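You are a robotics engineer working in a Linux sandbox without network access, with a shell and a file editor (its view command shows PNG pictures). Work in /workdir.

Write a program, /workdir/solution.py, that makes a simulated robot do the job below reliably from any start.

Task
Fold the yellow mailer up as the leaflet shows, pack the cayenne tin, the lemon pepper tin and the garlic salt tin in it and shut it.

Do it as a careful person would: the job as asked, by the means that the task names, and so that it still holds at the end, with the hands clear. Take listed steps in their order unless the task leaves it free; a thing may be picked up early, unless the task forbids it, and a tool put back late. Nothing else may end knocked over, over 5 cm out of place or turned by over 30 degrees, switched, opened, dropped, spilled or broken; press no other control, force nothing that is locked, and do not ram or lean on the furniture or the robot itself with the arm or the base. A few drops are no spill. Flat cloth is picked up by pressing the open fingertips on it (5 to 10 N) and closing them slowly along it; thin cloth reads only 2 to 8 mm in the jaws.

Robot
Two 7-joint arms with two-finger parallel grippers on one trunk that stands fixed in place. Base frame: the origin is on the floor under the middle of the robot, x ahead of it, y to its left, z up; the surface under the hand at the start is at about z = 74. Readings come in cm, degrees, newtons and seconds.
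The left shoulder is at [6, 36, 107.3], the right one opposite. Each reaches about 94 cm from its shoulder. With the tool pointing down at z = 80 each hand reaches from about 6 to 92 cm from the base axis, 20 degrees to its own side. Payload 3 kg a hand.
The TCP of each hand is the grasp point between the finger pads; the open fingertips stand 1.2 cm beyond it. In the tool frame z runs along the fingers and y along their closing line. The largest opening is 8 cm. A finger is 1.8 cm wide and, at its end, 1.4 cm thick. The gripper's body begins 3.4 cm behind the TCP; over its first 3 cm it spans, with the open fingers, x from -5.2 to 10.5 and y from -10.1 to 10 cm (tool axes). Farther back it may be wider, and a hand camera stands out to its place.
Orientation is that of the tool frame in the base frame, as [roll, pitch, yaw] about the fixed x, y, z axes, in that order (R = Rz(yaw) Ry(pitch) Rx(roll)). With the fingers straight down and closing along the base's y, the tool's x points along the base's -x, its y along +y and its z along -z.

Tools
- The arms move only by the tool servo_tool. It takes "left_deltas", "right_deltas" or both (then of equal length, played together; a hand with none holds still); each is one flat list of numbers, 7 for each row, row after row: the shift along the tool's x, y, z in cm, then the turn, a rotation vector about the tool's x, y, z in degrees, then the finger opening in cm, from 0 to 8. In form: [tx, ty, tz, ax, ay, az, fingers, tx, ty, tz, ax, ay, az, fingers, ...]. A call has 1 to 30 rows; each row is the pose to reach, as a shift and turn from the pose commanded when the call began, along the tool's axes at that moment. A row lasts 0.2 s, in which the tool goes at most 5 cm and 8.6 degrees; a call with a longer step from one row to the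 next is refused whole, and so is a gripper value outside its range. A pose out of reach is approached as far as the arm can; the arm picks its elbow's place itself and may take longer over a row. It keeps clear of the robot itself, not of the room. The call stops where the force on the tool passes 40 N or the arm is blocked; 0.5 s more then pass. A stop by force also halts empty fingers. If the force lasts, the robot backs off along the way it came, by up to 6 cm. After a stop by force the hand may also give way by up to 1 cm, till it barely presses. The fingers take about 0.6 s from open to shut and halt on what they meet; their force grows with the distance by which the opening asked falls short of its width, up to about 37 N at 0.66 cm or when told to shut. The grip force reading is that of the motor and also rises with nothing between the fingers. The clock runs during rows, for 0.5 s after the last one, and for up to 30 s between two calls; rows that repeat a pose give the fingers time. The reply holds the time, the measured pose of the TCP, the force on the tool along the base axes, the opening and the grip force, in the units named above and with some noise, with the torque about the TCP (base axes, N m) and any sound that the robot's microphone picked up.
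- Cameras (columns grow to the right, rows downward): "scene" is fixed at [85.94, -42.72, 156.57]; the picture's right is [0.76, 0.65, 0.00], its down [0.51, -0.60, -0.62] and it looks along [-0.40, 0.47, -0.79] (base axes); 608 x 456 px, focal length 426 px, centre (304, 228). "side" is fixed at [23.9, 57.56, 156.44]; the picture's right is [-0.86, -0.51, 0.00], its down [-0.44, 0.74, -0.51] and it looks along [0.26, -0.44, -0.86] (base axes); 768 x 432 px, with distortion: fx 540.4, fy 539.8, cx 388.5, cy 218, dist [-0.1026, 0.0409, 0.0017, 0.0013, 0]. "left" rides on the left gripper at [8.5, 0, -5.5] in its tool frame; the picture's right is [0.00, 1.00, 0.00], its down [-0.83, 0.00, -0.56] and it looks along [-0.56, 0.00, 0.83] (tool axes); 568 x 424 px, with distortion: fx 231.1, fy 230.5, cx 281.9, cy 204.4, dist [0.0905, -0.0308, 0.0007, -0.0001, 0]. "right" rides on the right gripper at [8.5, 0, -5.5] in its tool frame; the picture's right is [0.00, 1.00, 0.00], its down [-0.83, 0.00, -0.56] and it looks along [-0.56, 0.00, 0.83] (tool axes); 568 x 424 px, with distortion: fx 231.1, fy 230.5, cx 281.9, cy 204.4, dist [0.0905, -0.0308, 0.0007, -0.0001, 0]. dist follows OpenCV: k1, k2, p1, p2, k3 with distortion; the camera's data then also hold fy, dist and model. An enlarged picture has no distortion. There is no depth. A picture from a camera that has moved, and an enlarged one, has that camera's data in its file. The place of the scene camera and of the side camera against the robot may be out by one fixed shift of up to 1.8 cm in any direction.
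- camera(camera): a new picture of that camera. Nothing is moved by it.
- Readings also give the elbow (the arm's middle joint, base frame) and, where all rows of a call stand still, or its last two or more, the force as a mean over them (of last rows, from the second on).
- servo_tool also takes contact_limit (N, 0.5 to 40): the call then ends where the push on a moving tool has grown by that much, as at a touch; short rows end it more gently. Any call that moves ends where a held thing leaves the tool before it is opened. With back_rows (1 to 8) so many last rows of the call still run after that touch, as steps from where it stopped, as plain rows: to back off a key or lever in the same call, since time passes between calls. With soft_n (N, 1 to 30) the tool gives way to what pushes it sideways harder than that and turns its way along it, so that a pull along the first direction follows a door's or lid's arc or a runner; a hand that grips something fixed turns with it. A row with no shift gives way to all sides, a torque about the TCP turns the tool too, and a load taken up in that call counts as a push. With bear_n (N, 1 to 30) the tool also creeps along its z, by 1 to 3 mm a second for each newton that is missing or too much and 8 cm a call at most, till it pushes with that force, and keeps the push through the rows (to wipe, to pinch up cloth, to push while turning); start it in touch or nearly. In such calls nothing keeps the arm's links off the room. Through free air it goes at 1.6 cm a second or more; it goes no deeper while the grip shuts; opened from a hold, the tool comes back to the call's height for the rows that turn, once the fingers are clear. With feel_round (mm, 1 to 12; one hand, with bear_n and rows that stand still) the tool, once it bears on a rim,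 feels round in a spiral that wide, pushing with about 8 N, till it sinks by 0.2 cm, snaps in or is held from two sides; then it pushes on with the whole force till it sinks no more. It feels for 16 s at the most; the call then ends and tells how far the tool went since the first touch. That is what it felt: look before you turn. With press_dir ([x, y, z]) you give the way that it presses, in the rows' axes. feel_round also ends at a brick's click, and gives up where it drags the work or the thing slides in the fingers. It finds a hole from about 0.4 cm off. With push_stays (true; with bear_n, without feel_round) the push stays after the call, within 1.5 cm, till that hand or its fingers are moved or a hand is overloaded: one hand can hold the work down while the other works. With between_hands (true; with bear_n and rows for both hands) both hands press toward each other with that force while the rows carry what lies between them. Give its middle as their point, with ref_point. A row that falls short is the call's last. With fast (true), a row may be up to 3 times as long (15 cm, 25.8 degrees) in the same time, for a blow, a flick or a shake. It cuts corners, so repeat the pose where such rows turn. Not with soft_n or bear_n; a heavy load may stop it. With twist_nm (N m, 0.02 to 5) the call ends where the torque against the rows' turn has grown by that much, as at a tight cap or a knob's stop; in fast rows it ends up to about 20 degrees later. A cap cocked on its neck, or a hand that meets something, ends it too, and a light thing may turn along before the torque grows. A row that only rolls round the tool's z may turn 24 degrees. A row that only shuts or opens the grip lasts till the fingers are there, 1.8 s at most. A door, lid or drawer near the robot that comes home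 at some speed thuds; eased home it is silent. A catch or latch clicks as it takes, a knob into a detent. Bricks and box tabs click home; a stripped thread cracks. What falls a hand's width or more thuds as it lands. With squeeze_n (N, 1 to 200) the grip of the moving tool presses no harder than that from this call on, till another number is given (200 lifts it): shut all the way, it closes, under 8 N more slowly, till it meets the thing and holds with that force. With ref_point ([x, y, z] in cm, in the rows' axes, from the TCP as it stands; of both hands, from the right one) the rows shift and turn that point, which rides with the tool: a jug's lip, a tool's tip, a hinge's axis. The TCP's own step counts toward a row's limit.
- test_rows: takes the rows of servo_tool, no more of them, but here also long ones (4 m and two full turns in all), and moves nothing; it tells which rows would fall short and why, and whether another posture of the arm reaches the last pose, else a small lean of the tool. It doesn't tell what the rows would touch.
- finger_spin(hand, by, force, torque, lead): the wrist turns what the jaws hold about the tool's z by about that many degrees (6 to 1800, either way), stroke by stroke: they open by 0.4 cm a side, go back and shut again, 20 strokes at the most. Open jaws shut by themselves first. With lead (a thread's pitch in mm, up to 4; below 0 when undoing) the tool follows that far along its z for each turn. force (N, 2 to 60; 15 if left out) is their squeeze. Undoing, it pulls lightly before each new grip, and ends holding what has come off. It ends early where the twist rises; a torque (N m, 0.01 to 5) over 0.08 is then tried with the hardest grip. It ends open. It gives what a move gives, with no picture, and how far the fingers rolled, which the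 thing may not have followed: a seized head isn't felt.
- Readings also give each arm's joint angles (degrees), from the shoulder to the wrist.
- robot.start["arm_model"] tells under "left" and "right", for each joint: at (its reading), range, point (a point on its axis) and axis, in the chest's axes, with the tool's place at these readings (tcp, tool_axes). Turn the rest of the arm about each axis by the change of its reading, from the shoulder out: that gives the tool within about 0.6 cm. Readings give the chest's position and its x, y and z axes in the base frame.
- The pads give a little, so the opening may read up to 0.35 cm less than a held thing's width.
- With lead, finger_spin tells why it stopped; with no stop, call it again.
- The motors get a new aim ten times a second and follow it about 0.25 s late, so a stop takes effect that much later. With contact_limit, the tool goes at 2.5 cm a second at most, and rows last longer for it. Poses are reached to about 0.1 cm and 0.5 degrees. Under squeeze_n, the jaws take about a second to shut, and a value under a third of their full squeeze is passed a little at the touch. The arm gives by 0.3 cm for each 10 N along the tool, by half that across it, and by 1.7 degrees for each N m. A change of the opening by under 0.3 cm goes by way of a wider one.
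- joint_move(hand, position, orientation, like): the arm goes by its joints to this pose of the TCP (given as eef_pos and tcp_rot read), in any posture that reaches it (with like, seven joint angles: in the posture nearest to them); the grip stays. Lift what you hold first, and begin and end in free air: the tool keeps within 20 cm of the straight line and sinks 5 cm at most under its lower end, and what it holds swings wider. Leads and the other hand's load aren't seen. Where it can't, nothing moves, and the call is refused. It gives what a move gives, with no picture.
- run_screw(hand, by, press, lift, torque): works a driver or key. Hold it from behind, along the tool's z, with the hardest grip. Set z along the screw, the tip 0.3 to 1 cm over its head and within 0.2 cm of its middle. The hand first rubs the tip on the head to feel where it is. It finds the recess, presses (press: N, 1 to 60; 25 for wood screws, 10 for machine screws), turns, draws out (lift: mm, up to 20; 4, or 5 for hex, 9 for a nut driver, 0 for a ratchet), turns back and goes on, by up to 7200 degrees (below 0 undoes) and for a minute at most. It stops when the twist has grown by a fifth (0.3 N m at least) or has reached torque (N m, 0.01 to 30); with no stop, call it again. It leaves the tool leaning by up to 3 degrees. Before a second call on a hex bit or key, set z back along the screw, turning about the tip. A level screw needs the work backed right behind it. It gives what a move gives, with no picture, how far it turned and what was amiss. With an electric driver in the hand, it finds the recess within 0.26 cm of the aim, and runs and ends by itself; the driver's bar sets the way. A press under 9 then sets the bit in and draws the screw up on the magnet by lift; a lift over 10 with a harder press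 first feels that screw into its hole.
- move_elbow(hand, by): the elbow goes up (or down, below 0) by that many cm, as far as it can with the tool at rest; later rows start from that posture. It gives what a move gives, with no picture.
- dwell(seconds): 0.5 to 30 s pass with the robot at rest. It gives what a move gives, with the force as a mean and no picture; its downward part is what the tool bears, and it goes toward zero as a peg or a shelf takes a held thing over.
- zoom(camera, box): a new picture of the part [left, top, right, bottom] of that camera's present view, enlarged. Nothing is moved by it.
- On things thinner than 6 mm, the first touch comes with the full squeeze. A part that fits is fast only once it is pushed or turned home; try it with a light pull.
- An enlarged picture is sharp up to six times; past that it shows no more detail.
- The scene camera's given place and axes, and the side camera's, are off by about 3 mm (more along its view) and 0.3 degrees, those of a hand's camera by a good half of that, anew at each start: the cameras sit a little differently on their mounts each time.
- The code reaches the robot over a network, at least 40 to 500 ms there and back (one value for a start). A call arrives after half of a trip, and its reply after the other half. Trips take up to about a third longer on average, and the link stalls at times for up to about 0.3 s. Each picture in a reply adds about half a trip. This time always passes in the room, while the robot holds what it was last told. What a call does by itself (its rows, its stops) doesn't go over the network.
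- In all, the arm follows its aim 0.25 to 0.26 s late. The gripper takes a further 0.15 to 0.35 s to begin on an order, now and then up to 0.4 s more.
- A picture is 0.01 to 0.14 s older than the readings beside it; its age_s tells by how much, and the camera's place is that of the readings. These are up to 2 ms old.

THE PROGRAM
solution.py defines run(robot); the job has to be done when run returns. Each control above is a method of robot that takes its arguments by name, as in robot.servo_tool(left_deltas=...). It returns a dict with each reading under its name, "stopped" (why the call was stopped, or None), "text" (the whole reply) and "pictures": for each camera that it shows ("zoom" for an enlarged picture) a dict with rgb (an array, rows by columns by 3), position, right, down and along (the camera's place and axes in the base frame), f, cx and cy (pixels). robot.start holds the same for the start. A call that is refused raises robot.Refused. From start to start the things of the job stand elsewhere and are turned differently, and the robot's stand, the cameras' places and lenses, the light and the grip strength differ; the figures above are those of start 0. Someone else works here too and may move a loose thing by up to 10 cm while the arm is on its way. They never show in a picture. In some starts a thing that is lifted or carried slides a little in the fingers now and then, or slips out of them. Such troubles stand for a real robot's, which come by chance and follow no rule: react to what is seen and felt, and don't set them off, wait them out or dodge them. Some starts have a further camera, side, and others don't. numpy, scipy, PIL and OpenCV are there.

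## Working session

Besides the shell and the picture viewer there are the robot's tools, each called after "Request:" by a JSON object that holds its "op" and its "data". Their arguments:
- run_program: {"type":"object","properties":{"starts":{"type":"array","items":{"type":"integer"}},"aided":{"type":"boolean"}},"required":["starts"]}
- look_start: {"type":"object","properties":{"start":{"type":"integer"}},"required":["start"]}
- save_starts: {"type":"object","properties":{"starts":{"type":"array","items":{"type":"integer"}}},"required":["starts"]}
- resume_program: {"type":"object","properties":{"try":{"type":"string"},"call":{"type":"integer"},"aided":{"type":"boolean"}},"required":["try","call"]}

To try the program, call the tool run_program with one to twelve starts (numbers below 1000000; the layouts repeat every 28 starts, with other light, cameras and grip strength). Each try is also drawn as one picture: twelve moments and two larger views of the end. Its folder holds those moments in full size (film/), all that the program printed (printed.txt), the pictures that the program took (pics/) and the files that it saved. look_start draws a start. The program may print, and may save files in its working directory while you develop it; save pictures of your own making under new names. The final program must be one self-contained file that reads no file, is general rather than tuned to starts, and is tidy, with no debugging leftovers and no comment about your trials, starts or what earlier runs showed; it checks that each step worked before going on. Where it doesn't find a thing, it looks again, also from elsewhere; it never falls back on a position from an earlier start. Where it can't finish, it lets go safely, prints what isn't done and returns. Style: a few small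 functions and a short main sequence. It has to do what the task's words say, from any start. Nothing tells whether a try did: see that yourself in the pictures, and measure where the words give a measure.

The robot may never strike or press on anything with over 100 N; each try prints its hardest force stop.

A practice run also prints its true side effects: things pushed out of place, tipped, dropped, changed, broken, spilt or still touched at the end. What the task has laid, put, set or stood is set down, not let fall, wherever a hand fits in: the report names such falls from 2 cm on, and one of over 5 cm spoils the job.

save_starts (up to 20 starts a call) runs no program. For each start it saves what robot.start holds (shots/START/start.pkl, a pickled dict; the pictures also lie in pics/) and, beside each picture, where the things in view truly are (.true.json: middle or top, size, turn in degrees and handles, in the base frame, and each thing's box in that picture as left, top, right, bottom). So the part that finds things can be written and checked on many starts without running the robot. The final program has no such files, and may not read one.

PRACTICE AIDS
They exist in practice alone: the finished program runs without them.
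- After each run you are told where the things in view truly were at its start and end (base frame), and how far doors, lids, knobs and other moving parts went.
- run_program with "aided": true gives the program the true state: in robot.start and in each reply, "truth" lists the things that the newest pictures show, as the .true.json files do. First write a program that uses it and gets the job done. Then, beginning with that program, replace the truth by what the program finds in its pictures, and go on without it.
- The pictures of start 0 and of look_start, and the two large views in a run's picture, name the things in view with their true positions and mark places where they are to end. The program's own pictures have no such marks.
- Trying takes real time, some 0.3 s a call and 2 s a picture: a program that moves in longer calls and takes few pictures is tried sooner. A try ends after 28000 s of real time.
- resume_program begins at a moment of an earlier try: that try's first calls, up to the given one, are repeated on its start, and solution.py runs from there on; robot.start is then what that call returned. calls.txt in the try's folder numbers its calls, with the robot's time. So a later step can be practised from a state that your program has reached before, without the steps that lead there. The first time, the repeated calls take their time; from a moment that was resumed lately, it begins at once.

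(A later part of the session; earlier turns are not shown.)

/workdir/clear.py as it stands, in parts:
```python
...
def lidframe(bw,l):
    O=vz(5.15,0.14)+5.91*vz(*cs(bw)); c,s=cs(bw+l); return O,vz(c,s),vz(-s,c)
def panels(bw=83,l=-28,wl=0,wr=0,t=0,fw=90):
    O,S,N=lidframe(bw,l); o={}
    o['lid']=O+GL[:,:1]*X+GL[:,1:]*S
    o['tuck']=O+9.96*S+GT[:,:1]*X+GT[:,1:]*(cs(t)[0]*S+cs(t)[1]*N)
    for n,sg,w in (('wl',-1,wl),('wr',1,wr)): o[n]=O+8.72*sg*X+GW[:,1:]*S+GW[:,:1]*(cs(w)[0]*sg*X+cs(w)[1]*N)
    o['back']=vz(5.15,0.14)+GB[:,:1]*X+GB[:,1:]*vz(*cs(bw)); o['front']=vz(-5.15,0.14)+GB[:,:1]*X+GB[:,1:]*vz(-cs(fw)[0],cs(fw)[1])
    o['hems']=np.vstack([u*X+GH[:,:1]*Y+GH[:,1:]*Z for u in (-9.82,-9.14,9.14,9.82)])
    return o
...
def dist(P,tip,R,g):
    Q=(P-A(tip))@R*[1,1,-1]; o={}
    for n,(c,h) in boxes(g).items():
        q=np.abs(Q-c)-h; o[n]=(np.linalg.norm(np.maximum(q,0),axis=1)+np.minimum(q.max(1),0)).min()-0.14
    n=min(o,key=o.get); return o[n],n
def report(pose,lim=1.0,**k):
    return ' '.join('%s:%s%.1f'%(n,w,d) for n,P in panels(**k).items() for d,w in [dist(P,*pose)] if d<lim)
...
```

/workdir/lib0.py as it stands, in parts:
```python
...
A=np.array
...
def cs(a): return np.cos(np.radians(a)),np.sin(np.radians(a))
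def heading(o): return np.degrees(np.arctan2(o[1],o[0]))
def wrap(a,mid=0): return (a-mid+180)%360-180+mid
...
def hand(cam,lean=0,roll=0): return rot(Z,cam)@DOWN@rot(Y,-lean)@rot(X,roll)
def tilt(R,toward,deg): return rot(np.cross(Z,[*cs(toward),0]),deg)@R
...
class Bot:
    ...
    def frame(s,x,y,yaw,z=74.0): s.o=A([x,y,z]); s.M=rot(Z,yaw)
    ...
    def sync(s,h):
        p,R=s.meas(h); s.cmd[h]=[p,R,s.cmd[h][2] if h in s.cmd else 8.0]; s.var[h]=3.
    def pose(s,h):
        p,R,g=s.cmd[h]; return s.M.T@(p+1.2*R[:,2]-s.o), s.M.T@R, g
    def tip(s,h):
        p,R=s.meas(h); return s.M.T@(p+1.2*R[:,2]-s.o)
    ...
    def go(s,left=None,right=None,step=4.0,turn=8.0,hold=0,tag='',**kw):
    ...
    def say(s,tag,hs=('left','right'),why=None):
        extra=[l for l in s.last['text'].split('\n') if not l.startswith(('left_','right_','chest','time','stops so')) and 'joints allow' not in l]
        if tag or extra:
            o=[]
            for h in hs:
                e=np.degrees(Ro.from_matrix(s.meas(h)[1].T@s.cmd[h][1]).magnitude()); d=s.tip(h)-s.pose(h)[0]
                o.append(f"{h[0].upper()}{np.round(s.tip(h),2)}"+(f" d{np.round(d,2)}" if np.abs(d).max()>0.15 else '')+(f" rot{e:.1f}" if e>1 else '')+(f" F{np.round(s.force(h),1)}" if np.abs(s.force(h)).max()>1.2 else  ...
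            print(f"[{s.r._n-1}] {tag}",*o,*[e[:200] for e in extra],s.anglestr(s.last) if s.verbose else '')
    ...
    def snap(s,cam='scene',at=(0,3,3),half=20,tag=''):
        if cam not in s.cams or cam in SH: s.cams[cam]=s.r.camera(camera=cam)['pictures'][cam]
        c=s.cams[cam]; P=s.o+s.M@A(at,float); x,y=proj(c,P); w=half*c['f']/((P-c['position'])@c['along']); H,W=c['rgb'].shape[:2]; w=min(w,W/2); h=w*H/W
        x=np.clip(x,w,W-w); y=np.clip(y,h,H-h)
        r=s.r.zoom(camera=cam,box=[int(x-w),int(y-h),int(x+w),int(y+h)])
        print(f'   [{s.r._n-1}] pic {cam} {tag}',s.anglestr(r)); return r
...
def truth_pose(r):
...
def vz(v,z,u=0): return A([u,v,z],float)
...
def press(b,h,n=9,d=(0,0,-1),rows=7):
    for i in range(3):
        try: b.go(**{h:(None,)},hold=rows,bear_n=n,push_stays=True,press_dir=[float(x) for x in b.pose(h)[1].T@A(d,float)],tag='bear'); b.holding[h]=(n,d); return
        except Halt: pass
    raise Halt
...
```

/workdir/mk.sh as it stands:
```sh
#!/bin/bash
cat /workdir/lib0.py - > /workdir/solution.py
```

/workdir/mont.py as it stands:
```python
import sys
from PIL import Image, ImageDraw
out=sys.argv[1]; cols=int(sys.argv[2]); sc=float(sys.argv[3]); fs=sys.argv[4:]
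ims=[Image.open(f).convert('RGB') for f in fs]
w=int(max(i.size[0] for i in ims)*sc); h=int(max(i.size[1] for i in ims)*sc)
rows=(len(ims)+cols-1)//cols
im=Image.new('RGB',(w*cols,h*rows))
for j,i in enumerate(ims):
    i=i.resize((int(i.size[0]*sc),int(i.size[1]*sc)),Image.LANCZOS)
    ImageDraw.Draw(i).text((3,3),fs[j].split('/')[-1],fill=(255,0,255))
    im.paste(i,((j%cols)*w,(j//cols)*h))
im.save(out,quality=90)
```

```bash
cd /workdir; ls runs/073_start14/film; grep -n "ELB" runs/073_start14/printed.txt | cut -c1-300; python3 mont.py pics/b.jpg 2 1 runs/073_start14/film/$(ls runs/073_start14/film | tail -1) runs/073_start14/pics/$(ls runs/073_start14/pics | grep png | tail -1); tail -5 runs/073_start14/calls.txt | cut -c1-300
```

```text
00_105s.png
01_120s.png
02_137s.png
03_160s.png
04_185s.png
05_207s.png
06_231s.png
07_257s.png
08_288s.png
09_306s.png
10_342s.png
11_367s.png
34:[40] away R[ -1.89 -20.36  17.91] q[-54  27  83 146 -19  18 -42] ELB-44 the right forearm leant on something, up to 82 N stopped in row 9 (right hand): the arm was blocked; the commanded pose is now the measured one 
142 359.4 s servo_tool
143 361.6 s servo_tool
144 363.3 s servo_tool
145 366.5 s servo_tool
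146 366.5 s zoom
```

View /workdir/runs/073_start14/film.png

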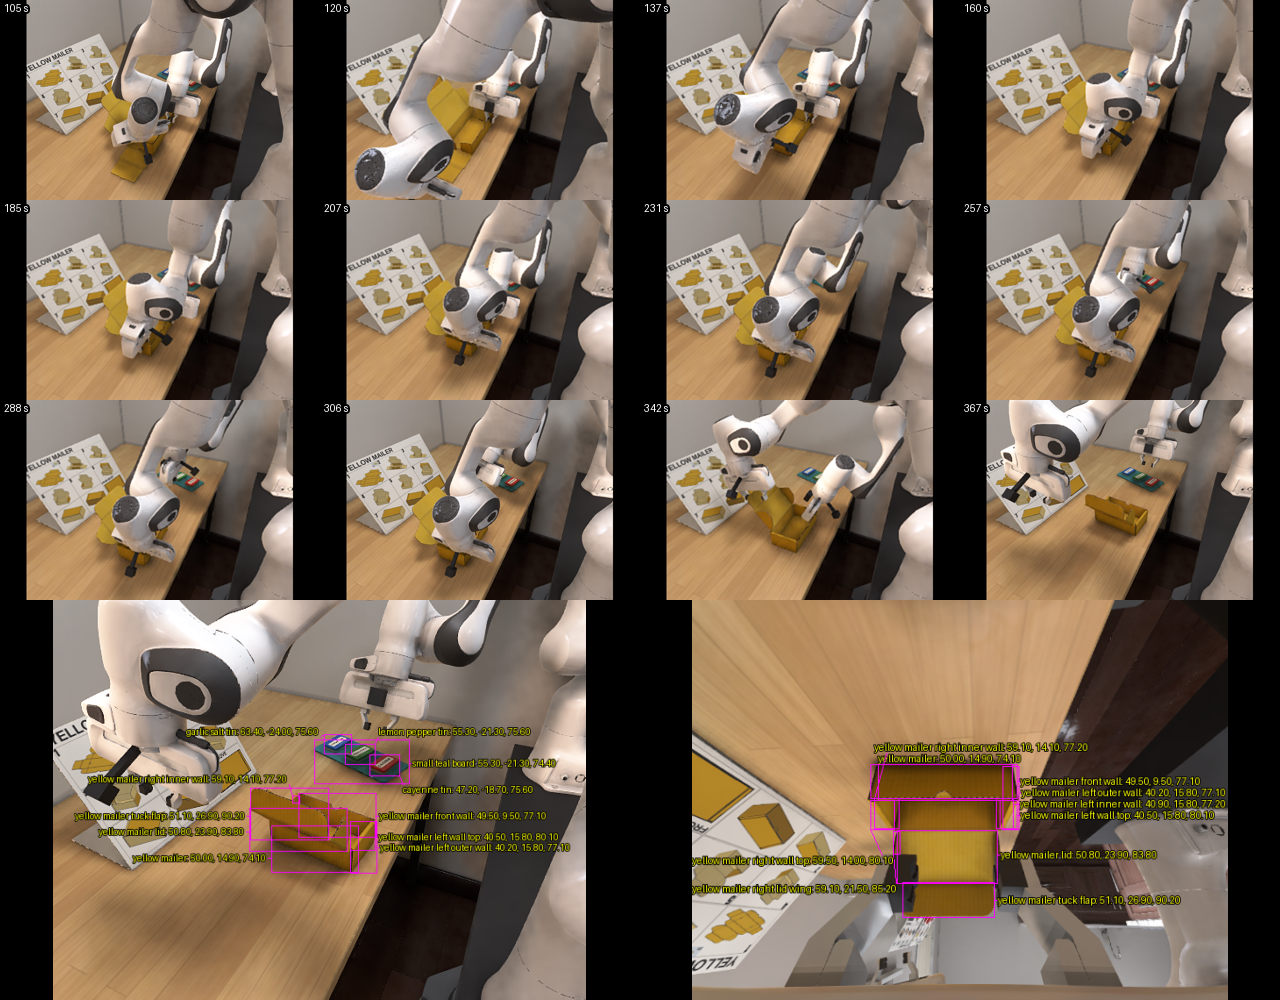

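```bash
cd /workdir; cat >> lib0.py <<'E'
def q(b,h,t=''): print('   q',t,h,np.round(b.last[h+'_joint angles']).astype(int),np.round(b.last[h+'_elbow']).astype(int))
def thing(b,n): return next(t for t in b.last['truth'] if t['name']==n)
E
./mk.sh <<'E'
def job(b,robot):
    b.frame(*truth_pose(robot.start)); b.cmd['right'][2]=0; b.cmd['left'][2]=4
    q(b,'right'); q(b,'left')
    p,R,_=b.pose('right'); b.go(right=(None,None,3.5),hold=3); b.go(right=[(p-7*R[:,2],)],tag='away'); q(b,'right')
    for i in range(2):
        b.last=robot.move_elbow(hand='right',by=6); b.say('elb'); q(b,'right')
    b.go(right=((0,-8,18),hand(-90)),tag='upright'); q(b,'right')
    b.go(right=((0,-20,18),hand(-90)),tag='upright'); q(b,'right')
    b.go(right=((0,-34,18),hand(-90)),tag='upright'); q(b,'right')
    b.last=robot.move_elbow(hand='right',by=6); b.say('elb'); q(b,'right')
    print([t for t in b.last['truth'] if 'tin' in t['name']][:1])
    robot.camera(camera='right'); b.snap('scene',(0,4,6),18)
E
```

```text
(no output)
```

Request:
{"op": "resume_program", "data": {"try": "073_start14", "call": 143, "aided": true}}

```text
start 14: the program ran to its end; ended at 374 s after 11 calls; force stops 0; side effects: none; picture: runs/074_start14/film.png
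truly, at the start (base frame, cm): yellow mailer middle [52.2, 21.9, 74.1], turned -23.0 degrees; cayenne tin middle [47.2, -18.7, 75.6], turned -105.0 degrees; yellow mailer inside top [52.4, 22.3, 74.3], turned -23.0 degrees; lemon pepper tin middle [55.3, -21.3, 75.6], turned -110.0 degrees; garlic salt tin middle [63.4, -24.0, 75.6], turned -104.0 degrees; yellow mailer back wall middle [55.3, 29.4, 74.1], turned to -0.0 degrees (shut 90.0, open 0.0); yellow mailer right back ear middle [66.1, 24.7, 74.1], turned to 0.0 degrees (shut 90.0, open 0.0); yellow mailer right lid wing middle [68.4, 32.6, 74.1], turned to 0.0 degrees (shut 90.0, open 0.0); yellow mailer lid middle [58.4, 36.7, 74.1], turned to -0.0 degrees (shut 90.0, open 0.0); yellow mailer right outer wall middle [64.0, 17.0, 74.1], turned to -0.0 degrees (shut 90.0, open 0.0); yellow mailer right wall top middle [67.0, 15.7, 74.1], turned to -0.0 degrees (shut 90.0, open 0.0); yellow mailer tuck flap middle [61.3, 43.7, 74.1], turned to -0.0 degrees (shut 90.0, open 0.0); yellow mailer right inner wall middle [70.0, 14.5, 74.1], turned to -0.0 degrees (shut 90.0, open 0.0); yellow mailer left back ear middle [44.4, 33.8, 74.1], turned to 0.0 degrees (shut 90.0, open 0.0); yellow mailer left lid wing middle [48.4, 40.9, 74.1], turned to 0.0 degrees (shut 90.0, open 0.0); yellow mailer front wall middle [49.1, 14.5, 74.1], turned to 0.0 degrees (shut 90.0, open 0.0)
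truly, at the end (base frame, cm): yellow mailer middle [50.0, 15.0, 74.1], turned -6.0 degrees; cayenne tin middle [47.2, -18.7, 75.6], turned -105.0 degrees; lemon pepper tin middle [55.3, -21.3, 75.6], turned -110.0 degrees; garlic salt tin middle [63.4, -24.0, 75.6], turned -104.0 degrees; small teal board middle [55.3, -21.3, 74.4], turned -108.0 degrees; yellow mailer tuck flap middle [51.2, 27.1, 90.2], turned to 45.2 degrees (shut 90.0, open 0.0); yellow mailer right lid wing middle [59.2, 21.6, 85.2], turned to 96.2 degrees (shut 90.0, open 0.0); yellow mailer lid middle [50.9, 24.1, 83.8], turned to -34.3 degrees (shut 90.0, open 0.0); yellow mailer left lid wing middle [42.2, 23.3, 85.2], turned to 93.3 degrees (shut 90.0, open 0.0); yellow mailer front wall middle [49.5, 9.7, 77.1], turned to 85.4 degrees (shut 90.0, open 0.0); yellow mailer right back ear middle [59.8, 17.3, 77.2], turned to 89.4 degrees (shut 90.0, open 0.0); yellow mailer back wall middle [50.5, 20.5, 77.1], turned to 83.5 degrees (shut 90.0, open 0.0); yellow mailer right wall top middle [59.5, 14.1, 80.1], turned to 87.6 degrees (shut 90.0, open 0.0); yellow mailer right front ear middle [59.2, 11.0, 77.1], turned to 89.4 degrees (shut 90.0, open 0.0); yellow mailer right inner wall middle [59.1, 14.1, 77.2], turned to 91.7 degrees (shut 90.0, open 0.0); yellow mailer right outer wall middle [59.8, 14.1, 77.1], turned to 89.5 degrees (shut 90.0, open 0.0)
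truly, parts that move: yellow mailer back wall turns from 90 (shut) to 0 (open) degrees: -0 at the start, -0 to 84.2 on the way, 83.5 at the end; yellow mailer right back ear turns from 90 (shut) to 0 (open) degrees: 0 at the start, 0 to 89.5 on the way, 89.4 at the end; yellow mailer right lid wing turns from 90 (shut) to 0 (open) degrees: 0 at the start, -1.1 to 172 on the way, 96.2 at the end; yellow mailer lid turns from 90 (shut) to 0 (open) degrees: -0 at the start, -62.2 to -0 on the way, -34.3 at the end; yellow mailer right outer wall turns from 90 (shut) to 0 (open) degrees: -0 at the start, -0 to 90 on the way, 89.5 at the end; yellow mailer right wall top turns from 90 (shut) to 0 (open) degrees: -0 at the start, -0 to 88.8 on the way, 87.6 at the end; yellow mailer tuck flap turns from 90 (shut) to 0 (open) degrees: -0 at the start, -0.4 to 92.8 on the way, 45.2 at the end; yellow mailer right inner wall turns from 90 (shut) to 0 (open) degrees: -0 at the start, -0 to 92.1 on the way, 91.7 at the end
   q  right [  2  59  41  97 -35  22 -31] [ 37 -30 118]
   q  left [  13    6  -19  125    5   39 -100] [ 17  36 138]
[2] away R[ 9.4  -4.97 10.05] M=50.0,15.0,-5.5 bw=84 fw=85 l=-34 lwt=88 rbe=89 rfe=89 riw=92 rlwg=96 row=90 rwt=88 tf=45
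   q  right [ -6  50  47 106 -32  24 -32] [ 34 -33 123]
[3] elb L[11.3  28.48 25.1 ] R[ 9.43 -4.92 10.1 ] 
   q  right [ 19  38  21 107  17  22 -65] [ 29 -25 127]
[4] elb L[11.3  28.49 25.1 ] R[ 9.45 -4.92 10.14] right hand out of reach, approached as far as the arm can: row 1 
   q  right [ 19  38  21 107  17  22 -65] [ 29 -25 128]
[5] upright R[ 0.14 -7.98 18.07] M=50.0,15.0,-5.4 liw=91 llwg=93
   q  right [ 38  20   8 113  -3  47 -38] [ 20 -24 134]
[6] upright R[  0.02 -20.09  18.1 ] M=50.0,15.0,-5.5 low=90
   q  right [ 30   7   6 132   0  41 -48] [ 16 -29 137]
[7] upright R[ -0.   -33.97  18.  ] 
   q  right [ 23  -5   0 147   0  37 -62] [ 11 -34 140]
[8] elb L[11.3  28.48 25.09] R[ -0.   -33.96  18.01] right hand out of reach, approached as far as the arm can: row 1 
   q  right [ 23  -5   0 147   0  38 -61] [ 11 -34 140]
[{'name': 'cayenne tin', 'centre': [47.2, -18.7, 75.6], 'size': [7.8, 4.9, 1.6], 'yaw': -105.0, 'tilt': 0, 'foot_top_z': [74.8, 76.4]}]
   [11] pic scene
```

```bash
cd /workdir; cat >> lib0.py <<'E'
def pack(b,t,sg):
    G=lambda w,**k: b.go(right=w,**k)
    c=b.M.T@(A(t['centre'])-b.o); R=hand(wrap(2*(t['yaw']-heading(b.M[:,0])+90))/2-90)
    G([(c+10*Z,R,7.5),(c+0.0*Z,)],tag='at tin'); G((None,None,0),hold=3,tag='grip')
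    G((c+3*Z,),hold=3,tag='lift'); print(b.last.get('right_mean force'))
    R=tilt(hand(-90),90+90*sg,19*abs(sg)); tip=A([4.9*sg,0.4,1.95]) 
    G([(A([tip[0],-12,5]),hand(-90)),(A([tip[0],-12,11]),),(A([tip[0]*0.85,0.4,11]),R)],tag='above')
    G([(tip+[-0.3*sg,0,2],),(tip,)],step=1,tag='down')
    G((None,None,5.4),hold=3,tag='open'); G([(tip+[-0.6*sg,0,1.5],),(A([tip[0]*0.85,0.4,11]),)],step=1.5,tag='out')
    G((A([0,-8,14]),hand(-90),7.5),tag='clear')
    b.snap('right',(0,0,2),14); t=thing(b,t['name']); print(t['name'],np.round(b.M.T@(A(t['centre'])-b.o),2),t['yaw'],t['tilt'])
def tuckpt(th,t,r,bw=84):
    O=vz(5.15,0.14)+5.91*vz(*cs(bw)); D=lambda a: vz(-cs(a)[0],cs(a)[1])
    return O+9.96*D(th)+r*D(th-t)+0.14*D(th-t+90)
def shut(b):
    G=lambda w,**k: b.go(right=w,**k); K=lambda w,**k: b.go(left=w,**k)
    def P(th,t,r,lean,g):
        R=tilt(hand(180),-90,lean); c=vz(cs(lean)[0],cs(lean)[1]); k=np.clip((th-t+lean)/20,-1,1)
        return (tuckpt(th,t,r)+(g/2+0.7+0.7*k)*c,R,g)
    K([(vz(24,12),hand(90,45),7),(vz(14,2.5),),(vz(6.4,2.0),)],tag='backstop')
    p=P(131,45,3.8,-15,0); G([(vz(0,26),hand(180),0),(p[0]+[0,2,5],p[1]),(p[0]+[0,1.5,0],)],tag='behind')
    for a in ((125,46,3.8,-12,0),(112,48,3.8,0,0),(100,50,3.8,10,0),(85,53,3.8,20,0),(70,58,3.8,25,0),(58,66,3.8,25,1),(48,78,3.6,25,2),(40,90,3.4,25,3.4),(34,100,2.8,25,3.6)):
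        G(P(*a),step=0.8,tag=str(a[:2]))
    b.snap('scene',(0,0,6),16); b.snap('right',(0,-3,7),10)
    for a in ((28,101,2.6,25,3.4),(22,100,2.3,22,3.3),(17,97,2.0,18,3.3)):
        G(P(*a),step=0.4,tag=str(a[:2]))
    b.snap('scene',(0,0,6),16); b.snap('right',(0,-3,7),10)
E
./mk.sh <<'E'
def job(b,robot):
    b.frame(*truth_pose(robot.start)); b.cmd['right'][2]=3.5; b.cmd['left'][2]=4
    T=[thing(b,n+' tin') for n in ('garlic salt','cayenne','lemon pepper')]
    for t,sg in zip(T,(1,-1,0)): pack(b,t,sg)
    b.frame(*truth_pose(b.last))
    shut(b)
E
```

```text
(no output)
```

Request:
{"op": "resume_program", "data": {"try": "074_start14", "call": 150, "aided": true}}

```text
start 14: the program ran to its end; ended at 429 s after 35 calls; force stops 3, the hardest at 40 N; side effects: none; picture: runs/075_start14/film.png
truly, at the start (base frame, cm): yellow mailer middle [52.2, 21.9, 74.1], turned -23.0 degrees; cayenne tin middle [47.2, -18.7, 75.6], turned -105.0 degrees; yellow mailer inside top [52.4, 22.3, 74.3], turned -23.0 degrees; lemon pepper tin middle [55.3, -21.3, 75.6], turned -110.0 degrees; garlic salt tin middle [63.4, -24.0, 75.6], turned -104.0 degrees; yellow mailer back wall middle [55.3, 29.4, 74.1], turned to -0.0 degrees (shut 90.0, open 0.0); yellow mailer right back ear middle [66.1, 24.7, 74.1], turned to 0.0 degrees (shut 90.0, open 0.0); yellow mailer right lid wing middle [68.4, 32.6, 74.1], turned to 0.0 degrees (shut 90.0, open 0.0); yellow mailer lid middle [58.4, 36.7, 74.1], turned to -0.0 degrees (shut 90.0, open 0.0); yellow mailer right outer wall middle [64.0, 17.0, 74.1], turned to -0.0 degrees (shut 90.0, open 0.0); yellow mailer right wall top middle [67.0, 15.7, 74.1], turned to -0.0 degrees (shut 90.0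, open 0.0); yellow mailer tuck flap middle [61.3, 43.7, 74.1], turned to -0.0 degrees (shut 90.0, open 0.0); yellow mailer right inner wall middle [70.0, 14.5, 74.1], turned to -0.0 degrees (shut 90.0, open 0.0); yellow mailer left back ear middle [44.4, 33.8, 74.1], turned to 0.0 degrees (shut 90.0, open 0.0); yellow mailer left lid wing middle [48.4, 40.9, 74.1], turned to 0.0 degrees (shut 90.0, open 0.0); yellow mailer front wall middle [49.1, 14.5, 74.1], turned to 0.0 degrees (shut 90.0, open 0.0)
truly, at the end (base frame, cm): yellow mailer middle [49.6, 13.9, 74.1], turned -5.0 degrees; cayenne tin middle [44.7, 14.7, 75.1], turned -95.0 degrees; yellow mailer inside top [49.7, 14.3, 74.3], turned -5.0 degrees; lemon pepper tin middle [49.9, 14.5, 75.1], turned -95.0 degrees; garlic salt tin middle [55.0, 14.2, 75.1], turned -96.0 degrees; yellow mailer back wall middle [50.2, 19.3, 77.1], turned to 84.0 degrees (shut 90.0, open 0.0); yellow mailer lid middle [50.4, 22.3, 84.2], turned to -27.0 degrees (shut 90.0, open 0.0); yellow mailer left back ear middle [40.5, 17.9, 77.2], turned to 89.4 degrees (shut 90.0, open 0.0); yellow mailer right lid wing middle [58.7, 19.7, 85.4], turned to 96.2 degrees (shut 90.0, open 0.0); yellow mailer left lid wing middle [41.7, 21.3, 85.4], turned to 93.2 degrees (shut 90.0, open 0.0); yellow mailer front wall middle [49.1, 8.5, 77.1], turned to 85.1 degrees (shut 90.0, open 0.0); yellow mailer right inner wall middle [58.7, 13.0, 77.2], turned to 92.1 degrees (shut 90.0, open 0.0); yellow mailer left inner wall middle [40.5, 14.7, 77.2], turned to 91.3 degrees (shut 90.0, open 0.0); yellow mailer right outer wall middle [59.5, 12.9, 77.1], turned to 89.5 degrees (shut 90.0, open 0.0); yellow mailer right wall top middle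 [59.1, 13.0, 80.1], turned to 87.2 degrees (shut 90.0, open 0.0); yellow mailer left outer wall middle [39.8, 14.8, 77.1], turned to 89.5 degrees (shut 90.0, open 0.0)
truly, parts that move: yellow mailer back wall turns from 90 (shut) to 0 (open) degrees: -0 at the start, -0 to 84 on the way, 84 at the end; yellow mailer right back ear turns from 90 (shut) to 0 (open) degrees: 0 at the start, 0 to 0 on the way, 0 at the end; yellow mailer right lid wing turns from 90 (shut) to 0 (open) degrees: 0 at the start, 0 to 96.2 on the way, 96.2 at the end; yellow mailer lid turns from 90 (shut) to 0 (open) degrees: -0 at the start, -34.4 to -0 on the way, -27 at the end; yellow mailer right outer wall turns from 90 (shut) to 0 (open) degrees: -0 at the start, -0 to 89.5 on the way, 89.5 at the end; yellow mailer right wall top turns from 90 (shut) to 0 (open) degrees: -0 at the start, -0 to 88.6 on the way, 87.2 at the end; yellow mailer tuck flap turns from 90 (shut) to 0 (open) degrees: -0 at the start, -0 to 45.2 on the way, 45.1 at the end; yellow mailer right inner wall turns from 90 (shut) to 0 (open) degrees: -0 at the start, -0 to 92.1 on the way, 92.1 at the end
.66] g4.81 
[3] lift R[ 17.05 -37.64   4.52] g4.81 
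[-0.28, -0.04, -0.21]
[4] above R[ 4.35  0.48 11.05] g4.81 lwt=88
[5] down R[4.99 0.51 2.03] g4.81 lbe=89 liw=91
[6] open R[4.98 0.5  2.01] M=50.4,15.0,-5.7 rwt=87
[7] out R[ 4.17  0.44 11.09] 
[8] clear R[-0.06 -8.01 13.96] M=50.4,15.0,-5.8 low=90
   [10] pic right  lfe=89
garlic salt tin [5.55 0.7  1.1 ] -96.0 0
[11] at tin R[  0.66 -33.64   1.79] d[0.21 0.19 0.17] M=50.4,15.0,-5.6
[12] grip R[  0.65 -33.67   1.78] d[0.18 0.14 0.14] g4.79 
[13] lift R[  0.48 -33.79   4.61] g4.79 
[-0.37, -0.05, -0.17]
[14] above R[-4.2   0.36 11.08] g4.79 M=50.4,15.0,-5.7
[15] down R[-4.97  0.3   2.08] F[-0.2  0.6 -1.3] g4.79 
[16] open R[-4.92  0.32  2.06] M=49.8,15.1,-5.7
[17] out R[-4.16  0.33 10.98] 
[18] clear R[-0.   -8.23 13.97] d[-0.   -0.22 -0.03] M=49.8,15.1,-5.6
   [20] pic right  
cayenne tin [-5.35  0.16  1.1 ] -95.0 0
[21] at tin R[  8.63 -35.75   1.68] F[-1.3  0.6  0.3] M=49.8,15.1,-5.9
[22] grip R[  8.61 -35.77   1.67] g4.82 
[23] lift R[  8.58 -35.74   4.71] d[-0.16 -0.07  0.1 ] g4.82 
[-0.24, 0.01, -0.47]
[24] above R[-0.02  0.57 10.96] d[-0.02  0.17 -0.04] F[-0.3  0.4 -2.1] g4.82 
[25] down R[0.04 0.31 1.98] g4.77 M=49.8,15.1,-5.7
[26] open R[0.03 0.34 1.97] 
[27] out R[-0.1   0.42 11.01] M=49.8,15.1,-5.9
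[28] clear R[-0.16 -7.92 14.21] d[-0.15  0.07  0.2 ] M=49.8,15.1,-5.6
   [30] pic right  
lemon pepper tin [-0.05  0.46  1.1 ] -96.0 0
[31] SPIKE left L[ 0.06 11.71  2.29] R[ 0.17 -7.89 14.23] stopped in row 13 (left hand): the force on the tool passed its limit at 40 N (the readings are from after the stop); the commanded pose is now the measured one M=49.8,15.1,-6.1
    stopped in row 13 (left hand): the force on the tool passed its limit at 40 N (the readings are from after the stop); the commanded pose is now the measured one
[32] SPIKE left L[-0.02  8.83  2.22] R[ 0.21 -7.85 14.26] stopped in row 2 (left hand): the force on the tool passed its limit at 40 N (the readings are from after the stop); the commanded pose is now the measured one M=49.7,14.8,-5.3 l=-31
    stopped in row 2 (left hand): the force on the tool passed its limit at 40 N (the readings are from after the stop); the commanded pose is now the measured one
[33] backstop L[0.16 7.24 2.37] q[   5   28    0  134   72   48 -155] stopped in row 2 (left hand): the force on the tool passed its limit at 40 N (the readings are from after the stop); the commanded pose is now the measured one M=49.6,13.9,-5.4 l=-27
HALT
   [35] pic scene
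```

```bash
cd /workdir; cat >> lib0.py <<'E'
def holddown(b,n=18):
    R=hand(0,25); p=A([9.96,-0.3,6.2])+0.3*R[:,0]
    b.go(right=[(A([16,-0.3,16]),R,5),(p+2*Z,),(p+0.4*Z,)],tag='rim'); press(b,'right',n)
def shut(b,u=-1):
    G=lambda w,**k: b.go(left=w,**k)
    def P(th,t,r,lean,g):
        R=tilt(hand(180),-90,lean); c=vz(cs(lean)[0],cs(lean)[1]); k=np.clip((th-t+lean)/20,-1,1)
        return (tuckpt(th,t,r)+(g/2+0.7+0.7*k)*c+u*X,R,g)
    p=P(131,45,3.8,-15,0); G([(vz(8,26,-8),hand(180),0),(p[0]+[0,2,5],p[1]),(p[0]+[0,1.5,0],)],tag='behind')
    for a in ((125,46,3.8,-12,0),(112,48,3.8,0,0),(100,50,3.8,10,0),(85,53,3.8,20,0),(70,58,3.8,25,0),(58,66,3.8,25,1),(48,78,3.6,25,2),(40,90,3.4,25,3.4),(34,100,2.8,25,3.6)):
        G(P(*a),step=0.8,tag=str(a[:2]))
    b.snap('scene',(0,0,6),16); b.snap('left',(0,-3,7),10)
    for a in ((28,101,2.6,25,3.4),(22,100,2.3,22,3.3),(17,97,2.0,18,3.3)):
        G(P(*a),step=0.4,tag=str(a[:2]))
    b.snap('scene',(0,0,6),16); b.snap('left',(0,-3,7),10)
E
sed -i "s/b.snap('right',(0,0,2),14); t=thing/t=thing/" lib0.py
./mk.sh <<'E'
def job(b,robot):
    b.frame(*truth_pose(robot.start)); b.cmd['right'][2]=0; b.cmd['left'][2]=4; b.verbose=False
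    p,R,_=b.pose('right'); b.go(right=(None,None,3.5),hold=3); b.go(right=[(p-7*R[:,2],),((12,-8,16),hand(-90))],left=((-28,5,25),hand(180)),tag='away')
    b.last=robot.move_elbow(hand='right',by=8); b.sync('right'); q(b,'right')
    T=[t for t in [dict(name='garlic salt tin',centre=[63.4,-24,75.6],yaw=-104),dict(name='cayenne tin',centre=[47.2,-18.7,75.6],yaw=-105),dict(name='lemon pepper tin',centre=[55.3,-21.3,75.6],yaw=-110)]]
    for t,sg in zip(T,(1,-1,0)): b.frame(*truth_pose(b.last)); pack(b,t,sg)
    b.frame(*truth_pose(b.last)); b.verbose=True
    holddown(b); shut(b)
E
python3 - <<'E'
s=open('/workdir/solution.py').read()
s=s.replace("R=hand(wrap(2*(t['yaw']-heading(b.M[:,0])+90))/2-90)","R=hand(wrap(2*(t['yaw']+135))/2-135-heading(b.M[:,0]))").replace("G([(A([tip[0],-12,5]),hand(-90)),(A([tip[0],-12,11]),),","G([(A([19,0.4,5]),hand(-90)),(A([19,0.4,11]),),").replace("G((A([0,-8,14]),hand(-90),7.5),tag='clear')","G((A([8,-2,14]),hand(-90),7.5),tag='clear')").replace(",tag='at tin'","").replace(",tag='lift'); print(b.last.get('right_mean force'))",")").replace(",tag='above'","").replace(",tag='out'","").replace(",tag='clear'","")
open('/workdir/solution.py','w').write(s); open('/workdir/lib0.py','w').write(s[:s.index('def job(')])
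E
```

```text
(no output)
```

Request:
{"op": "resume_program", "data": {"try": "073_start14", "call": 140, "aided": true}}

```text
start 14: the program crashed; ended at 407 s after 24 calls; force stops 0; side effects: lemon pepper tin was let fall 3 cm into its place; picture: runs/076_start14/film.png
truly, at the start (base frame, cm): yellow mailer middle [52.2, 21.9, 74.1], turned -23.0 degrees; cayenne tin middle [47.2, -18.7, 75.6], turned -105.0 degrees; yellow mailer inside top [52.4, 22.3, 74.3], turned -23.0 degrees; lemon pepper tin middle [55.3, -21.3, 75.6], turned -110.0 degrees; garlic salt tin middle [63.4, -24.0, 75.6], turned -104.0 degrees; yellow mailer back wall middle [55.3, 29.4, 74.1], turned to -0.0 degrees (shut 90.0, open 0.0); yellow mailer right back ear middle [66.1, 24.7, 74.1], turned to 0.0 degrees (shut 90.0, open 0.0); yellow mailer right lid wing middle [68.4, 32.6, 74.1], turned to 0.0 degrees (shut 90.0, open 0.0); yellow mailer lid middle [58.4, 36.7, 74.1], turned to -0.0 degrees (shut 90.0, open 0.0); yellow mailer right outer wall middle [64.0, 17.0, 74.1], turned to -0.0 degrees (shut 90.0, open 0.0); yellow mailer right wall top middle [67.0, 15.7, 74.1], turned to -0.0 degrees (shut 90.0, open 0.0); yellow mailer tuck flap middle [61.3, 43.7, 74.1], turned to -0.0 degrees (shut 90.0, open 0.0); yellow mailer right inner wall middle [70.0, 14.5, 74.1], turned to -0.0 degrees (shut 90.0, open 0.0); yellow mailer left back ear middle [44.4, 33.8, 74.1], turned to 0.0 degrees (shut 90.0, open 0.0); yellow mailer left lid wing middle [48.4, 40.9, 74.1], turned to 0.0 degrees (shut 90.0, open 0.0); yellow mailer front wall middle [49.1, 14.5, 74.1], turned to 0.0 degrees (shut 90.0, open 0.0)
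truly, at the end (base frame, cm): yellow mailer middle [49.0, 22.7, 74.1], turned -90.0 degrees; cayenne tin middle [49.6, 27.8, 75.1], turned 180.0 degrees; yellow mailer inside top [49.4, 22.7, 74.3], turned -90.0 degrees; lemon pepper tin middle [53.8, -12.5, 75.4], turned -155.0 degrees; garlic salt tin middle [49.8, 17.5, 75.1], turned 180.0 degrees; yellow mailer right outer wall middle [49.0, 12.8, 77.1], turned to 89.5 degrees (shut 90.0, open 0.0); yellow mailer right wall top middle [49.0, 13.1, 80.1], turned to 87.3 degrees (shut 90.0, open 0.0); yellow mailer right back ear middle [52.2, 13.1, 77.2], turned to 89.4 degrees (shut 90.0, open 0.0); yellow mailer right inner wall middle [49.0, 13.5, 77.2], turned to 92.0 degrees (shut 90.0, open 0.0); yellow mailer right front ear middle [45.9, 13.1, 77.1], turned to 89.4 degrees (shut 90.0, open 0.0); yellow mailer right lid wing middle [56.5, 14.2, 85.2], turned to 96.4 degrees (shut 90.0, open 0.0); small teal board middle [55.3, -21.3, 74.4], turned -108.0 degrees; yellow mailer left lid wing middle [56.5, 31.2, 85.2], turned to 93.4 degrees (shut 90.0, open 0.0); yellow mailer back wall middle [54.5, 22.7, 77.1], turned to 83.5 degrees (shut 90.0, open 0.0); yellow mailer front wall middle [43.7, 22.7, 77.1], turned to 86.2 degrees (shut 90.0, open 0.0); yellow mailer lid middle [58.1, 22.6, 83.8], turned to -34.6 degrees (shut 90.0, open 0.0)
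truly, parts that move: yellow mailer back wall turns from 90 (shut) to 0 (open) degrees: -0 at the start, -0 to 84.2 on the way, 83.5 at the end; yellow mailer right back ear turns from 90 (shut) to 0 (open) degrees: 0 at the start, 0 to 89.5 on the way, 89.4 at the end; yellow mailer right lid wing turns from 90 (shut) to 0 (open) degrees: 0 at the start, -1.1 to 172 on the way, 96.4 at the end; yellow mailer lid turns from 90 (shut) to 0 (open) degrees: -0 at the start, -62.2 to -0 on the way, -34.6 at the end; yellow mailer right outer wall turns from 90 (shut) to 0 (open) degrees: -0 at the start, -0 to 90 on the way, 89.5 at the end; yellow mailer right wall top turns from 90 (shut) to 0 (open) degrees: -0 at the start, -0 to 88.8 on the way, 87.3 at the end; yellow mailer tuck flap turns from 90 (shut) to 0 (open) degrees: -0 at the start, -0.4 to 92.8 on the way, 45.2 at the end; yellow mailer right inner wall turns from 90 (shut) to 0 (open) degrees: -0 at the start, -0 to 92.1 on the way, 92 at the end
[2] away L[-28.04   4.91  25.01] R[11.93 -8.01 15.93] 
   q  right [ 68  18 -15 120   7  42  48] [ 15 -21 135]
[5] grip R[46.42 14.36  1.55] g4.79 
[8] down R[4.82 0.57 1.96] g4.79 
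[9] open R[4.84 0.56 1.94] F[-1.3  0.1  0. ] 
garlic salt tin [5.18 0.78 1.1 ] 180.0 0
[13] grip R[40.83 -1.76  1.59] g4.83 
[16] down R[-4.97  0.51  2.02] g4.83 
[17] open R[-5.01  0.53  2.03] 
cayenne tin [-5.7   0.56  1.1 ] 180.0 0
[21] grip R[43.94  6.29  1.61] F[-0.6 -1.2  2.7] g4.78 
[23] LEFT right L[-27.83   4.72  25.02] F[-1.3 -1.3  0.2] R[24.75  1.73  5.01] F[-1.4 -0.6  1. ] stopped in row 9 (right hand): the held thing left the tool; the commanded pose is now the measured one 
Traceback (most recent call last):
  File "solution.py", line 140, in run
    try: job(b,robot)
         ~~~^^^^^^^^^
  File "solution.py", line 365, in job
    for t,sg in zip(T,(1,-1,0)): b.frame(*truth_pose(b.last)); pack(b,t,sg)
                                                               ~~~~^^^^^^^^
  File "solution.py", line 324, in pack
    G([(A([19,0.4,5]),hand(-90)),(A([19,0.4,11]),),(A([tip[0]*0.85,0.4,11]),R)])
    ~^^^^^^^^^^^^^^^^^^^^^^^^^^^^^^^^^^^^^^^^^^^^^^^^^^^^^^^^^^^^^^^^^^^^^^^^^^^
  File "solution.py", line 319, in <lambda>
    G=lambda w,**k: b.go(right=w,**k)
                    ~~~~^^^^^^^^^^^^^
  File "solution.py", line 72, in go
    s.last=s.r.servo_tool(**args,**kw)
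           ~~~~~~~~~~~~~~^^^^^^^^^^^^^
Refused: row 1 steps farther than a row can; nothing moved
```

```bash
cd /workdir; ./mk.sh <<'E'
def job(b,robot):
    b.frame(49,22.7,-90); b.cmd['right'][2]=7; b.cmd['left'][2]=4; b.verbose=False
    b.go(right=(b.pose('right')[0]+8*Z,None,7))
    t=thing(b,'lemon pepper tin'); print(t); pack(b,t,0)
    b.frame(*truth_pose(b.last)); b.verbose=True
    holddown(b); shut(b)
E
```

```text
(no output)
```

Request:
{"op": "resume_program", "data": {"try": "076_start14", "call": 163, "aided": true}}

```text
start 14: the program ran to its end; ended at 454 s after 31 calls; force stops 1, the hardest at 40 N; side effects: fry mailer right roll is still touched; picture: runs/077_start14/film.png
truly, at the start (base frame, cm): yellow mailer middle [52.2, 21.9, 74.1], turned -23.0 degrees; cayenne tin middle [47.2, -18.7, 75.6], turned -105.0 degrees; yellow mailer inside top [52.4, 22.3, 74.3], turned -23.0 degrees; lemon pepper tin middle [55.3, -21.3, 75.6], turned -110.0 degrees; garlic salt tin middle [63.4, -24.0, 75.6], turned -104.0 degrees; yellow mailer back wall middle [55.3, 29.4, 74.1], turned to -0.0 degrees (shut 90.0, open 0.0); yellow mailer right back ear middle [66.1, 24.7, 74.1], turned to 0.0 degrees (shut 90.0, open 0.0); yellow mailer right lid wing middle [68.4, 32.6, 74.1], turned to 0.0 degrees (shut 90.0, open 0.0); yellow mailer lid middle [58.4, 36.7, 74.1], turned to -0.0 degrees (shut 90.0, open 0.0); yellow mailer right outer wall middle [64.0, 17.0, 74.1], turned to -0.0 degrees (shut 90.0, open 0.0); yellow mailer right wall top middle [67.0, 15.7, 74.1], turned to -0.0 degrees (shut 90.0, open 0.0); yellow mailer tuck flap middle [61.3, 43.7, 74.1], turned to -0.0 degrees (shut 90.0, open 0.0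); yellow mailer right inner wall middle [70.0, 14.5, 74.1], turned to -0.0 degrees (shut 90.0, open 0.0); yellow mailer left back ear middle [44.4, 33.8, 74.1], turned to 0.0 degrees (shut 90.0, open 0.0); yellow mailer left lid wing middle [48.4, 40.9, 74.1], turned to 0.0 degrees (shut 90.0, open 0.0); yellow mailer front wall middle [49.1, 14.5, 74.1], turned to 0.0 degrees (shut 90.0, open 0.0)
truly, at the end (base frame, cm): yellow mailer middle [49.1, 22.2, 74.1], turned -90.0 degrees; cayenne tin middle [48.2, -8.2, 74.8], turned -148.0 degrees; yellow mailer inside top [49.5, 22.2, 74.3], turned -90.0 degrees; lemon pepper tin middle [49.1, 22.7, 75.1], turned -179.0 degrees; garlic salt tin middle [49.9, 17.1, 75.1], turned 180.0 degrees; yellow mailer right wall top middle [49.1, 12.7, 80.1], turned to 87.3 degrees (shut 90.0, open 0.0); yellow mailer right outer wall middle [49.1, 12.3, 77.1], turned to 90.0 degrees (shut 90.0, open 0.0); yellow mailer right inner wall middle [49.1, 13.0, 77.2], turned to 92.0 degrees (shut 90.0, open 0.0); yellow mailer right front ear middle [45.9, 12.6, 77.2], turned to 89.5 degrees (shut 90.0, open 0.0); yellow mailer front wall middle [43.6, 22.1, 77.1], turned to 83.4 degrees (shut 90.0, open 0.0); yellow mailer right lid wing middle [54.2, 13.7, 85.5], turned to 96.5 degrees (shut 90.0, open 0.0); yellow mailer left wall top middle [49.0, 31.7, 80.1], turned to 87.8 degrees (shut 90.0, open 0.0); yellow mailer back wall middle [54.2, 22.2, 77.1], turned to 89.7 degrees (shut 90.0, open 0.0); yellow mailer left front ear middle [45.8, 31.7, 77.2], turned to 89.4 degrees (shut 90.0, open 0.0); yellow mailer left inner wall middle [49.0, 31.3, 77.2], turned to 91.5 degrees (shut 90.0, open 0.0); yellow mailer lid middle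 [56.2, 22.2, 84.7], turned to -21.9 degrees (shut 90.0, open 0.0)
truly, parts that move: yellow mailer back wall turns from 90 (shut) to 0 (open) degrees: -0 at the start, -0 to 89.7 on the way, 89.7 at the end; yellow mailer right back ear turns from 90 (shut) to 0 (open) degrees: 0 at the start, 0 to 90.1 on the way, 89.5 at the end; yellow mailer right lid wing turns from 90 (shut) to 0 (open) degrees: 0 at the start, 0 to 96.7 on the way, 96.5 at the end; yellow mailer lid turns from 90 (shut) to 0 (open) degrees: -0 at the start, -34.9 to -0 on the way, -21.9 at the end; yellow mailer right outer wall turns from 90 (shut) to 0 (open) degrees: -0 at the start, -0 to 90.3 on the way, 90 at the end; yellow mailer right wall top turns from 90 (shut) to 0 (open) degrees: -0 at the start, -0 to 88.4 on the way, 87.3 at the end; yellow mailer tuck flap turns from 90 (shut) to 0 (open) degrees: -0 at the start, -0 to 74.9 on the way, 45.4 at the end; yellow mailer right inner wall turns from 90 (shut) to 0 (open) degrees: -0 at the start, -0 to 92 on the way, 92 at the end
{'name': 'lemon pepper tin', 'centre': [55.3, -21.4, 75.6], 'size': [7.8, 4.9, 1.6], 'yaw': -109.0, 'tilt': 0, 'foot_top_z': [74.8, 76.4]}
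[3] grip R[43.88  6.26  1.48] g4.83 
[6] down R[0.05 0.34 2.08] g4.83 
[7] open R[0.04 0.36 2.08] 
lemon pepper tin [0.  0.1 1.1] -180.0 0
[10] rim R[10.35 -0.26  6.56] M=49.0,22.1,-90.1 bw=84 fw=86 l=-35 lwt=88 rbe=89 rfe=89 riw=92 rlwg=96 row=90 rwt=87 tf=45
[11] bear R[10.28 -0.23  5.9 ] F[ 0.6 -3.8 18. ] M=49.0,22.1,-89.8 liw=91 rbe=90 rfe=90
[12] behind L[-1.09 15.04 16.99] M=49.1,22.1,-89.9 fw=84 llwg=94
[13] (125, 46) L[-0.96 12.25 17.59] l=-28
[14] (112, 48) L[-0.91  9.35 18.74] F[1.6 0.  0.9] l=-16 tf=49
[15] (100, 50) L[-1.    6.49 19.1 ] F[-0.   1.2  2.6] M=49.1,22.1,-89.7 bw=89 l=-13 tf=55
[16] (85, 53) L[-0.96  3.05 18.56] F[ 0.1 -0.1  1.5] bw=90 l=-9 rlwg=97 tf=75
[17] (70, 58) L[-0.88 -0.04 16.86] l=-22 tf=45
[18] (58, 66) L[-1.09 -1.66 14.8 ] 
[19] (48, 78) L[-0.95 -2.64 12.41] M=49.1,22.1,-89.9
[20] (40, 90) L[-1.03 -2.55 10.61] M=49.1,22.1,-89.7
[21] (34, 100) L[-1.01 -2.09  9.67] d[-0.    0.03 -0.15] 
   [23] pic scene  
   [25] pic left  fw=83
[26] (28, 101) L[-1.05 -2.41  8.9 ] M=49.1,22.2,-89.7 lfe=89
[27] (22, 100) L[-1.08 -2.55  8.06] 
[28] (17, 97) L[-0.98 -2.7   7.42] F[ 0.7  1.2 -0.1] liw=92 rlwg=96
   [29] pic scene  
   [31] pic left
```

```bash
cd /workdir; cat > c.py <<'E'
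from clear import *
R=hand(-160,40)
for th in (131,120,105,90,75,60,45):
    O,S,N=lidframe(86,94-th+0); 
    O=vz(5.15,0.14)+5.91*vz(*cs(86)); S=vz(-cs(th)[0],cs(th)[1]); N=vz(cs(th)[1],cs(th)[0])
    kw=dict(bw=86,l=180-th-86,wl=93,wr=95,t=45)
    for u,s in ((-7.2,7),(-6.8,7.5)):
        n=5
        while dist(panels(**kw)['lid'],O+u*X+s*S+n*N,R,0)[0]>0: n-=0.05
        p=O+u*X+s*S+n*N
        print(th,u,s,'n=%.2f'%n,np.round(p,1),report((p,R,0),1.0,**kw))
E
python3 c.py
```

```text
131 -7.2 7 n=5.00 [-7.2 13.9  8. ] lid:palm-0.8 tuck:block-0.6 wl:palm-1.3
131 -6.8 7.5 n=5.00 [-6.8 14.3  8.4] lid:palm-1.0 tuck:palm-0.7 wl:palm-1.3
120 -7.2 7 n=5.00 [-7.2 13.4  9.6] lid:palm-0.9 tuck:palm-0.6 wl:palm-1.3
120 -6.8 7.5 n=5.00 [-6.8 13.6 10. ] lid:palm-0.9 tuck:palm-1.0 wl:palm-1.3
105 -7.2 7 n=5.00 [-7.2 12.2 11.5] lid:palm-0.5 tuck:palm-1.1 wl:palm-0.8
105 -6.8 7.5 n=5.00 [-6.8 12.3 12. ] lid:palm-0.4 tuck:palm-1.3 wl:palm-0.5
90 -7.2 7 n=3.45 [-7.2  9.  13. ] lid:b-1-0.0 tuck:palm-1.2 wl:b-1-0.0
90 -6.8 7.5 n=3.60 [-6.8  9.2 13.5] lid:b-1-0.0 tuck:palm-1.3 wl:b-10.0
75 -7.2 7 n=2.75 [-7.2  6.4 13.5] lid:b-1-0.0 tuck:palm-1.3 wl:b-10.3
75 -6.8 7.5 n=2.35 [-6.8  5.9 13.9] lid:k-1-0.0 tuck:palm-1.3 wl:k-10.3
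60 -7.2 7 n=1.70 [-7.2  3.5 12.9] lid:k-1-0.0 tuck:palm-0.3 wl:k-1-0.1
60 -6.8 7.5 n=1.80 [-6.8  3.4 13.4] lid:k-1-0.0 tuck:palm-0.2 wl:k-10.5
45 -7.2 7 n=1.25 [-7.2  1.5 11.9] lid:f-1-0.0 tuck:k-10.3 wl:k-10.2
45 -6.8 7.5 n=1.45 [-6.8  1.3 12.4] lid:f-1-0.0 tuck:k-10.2 wl:k-10.7
```

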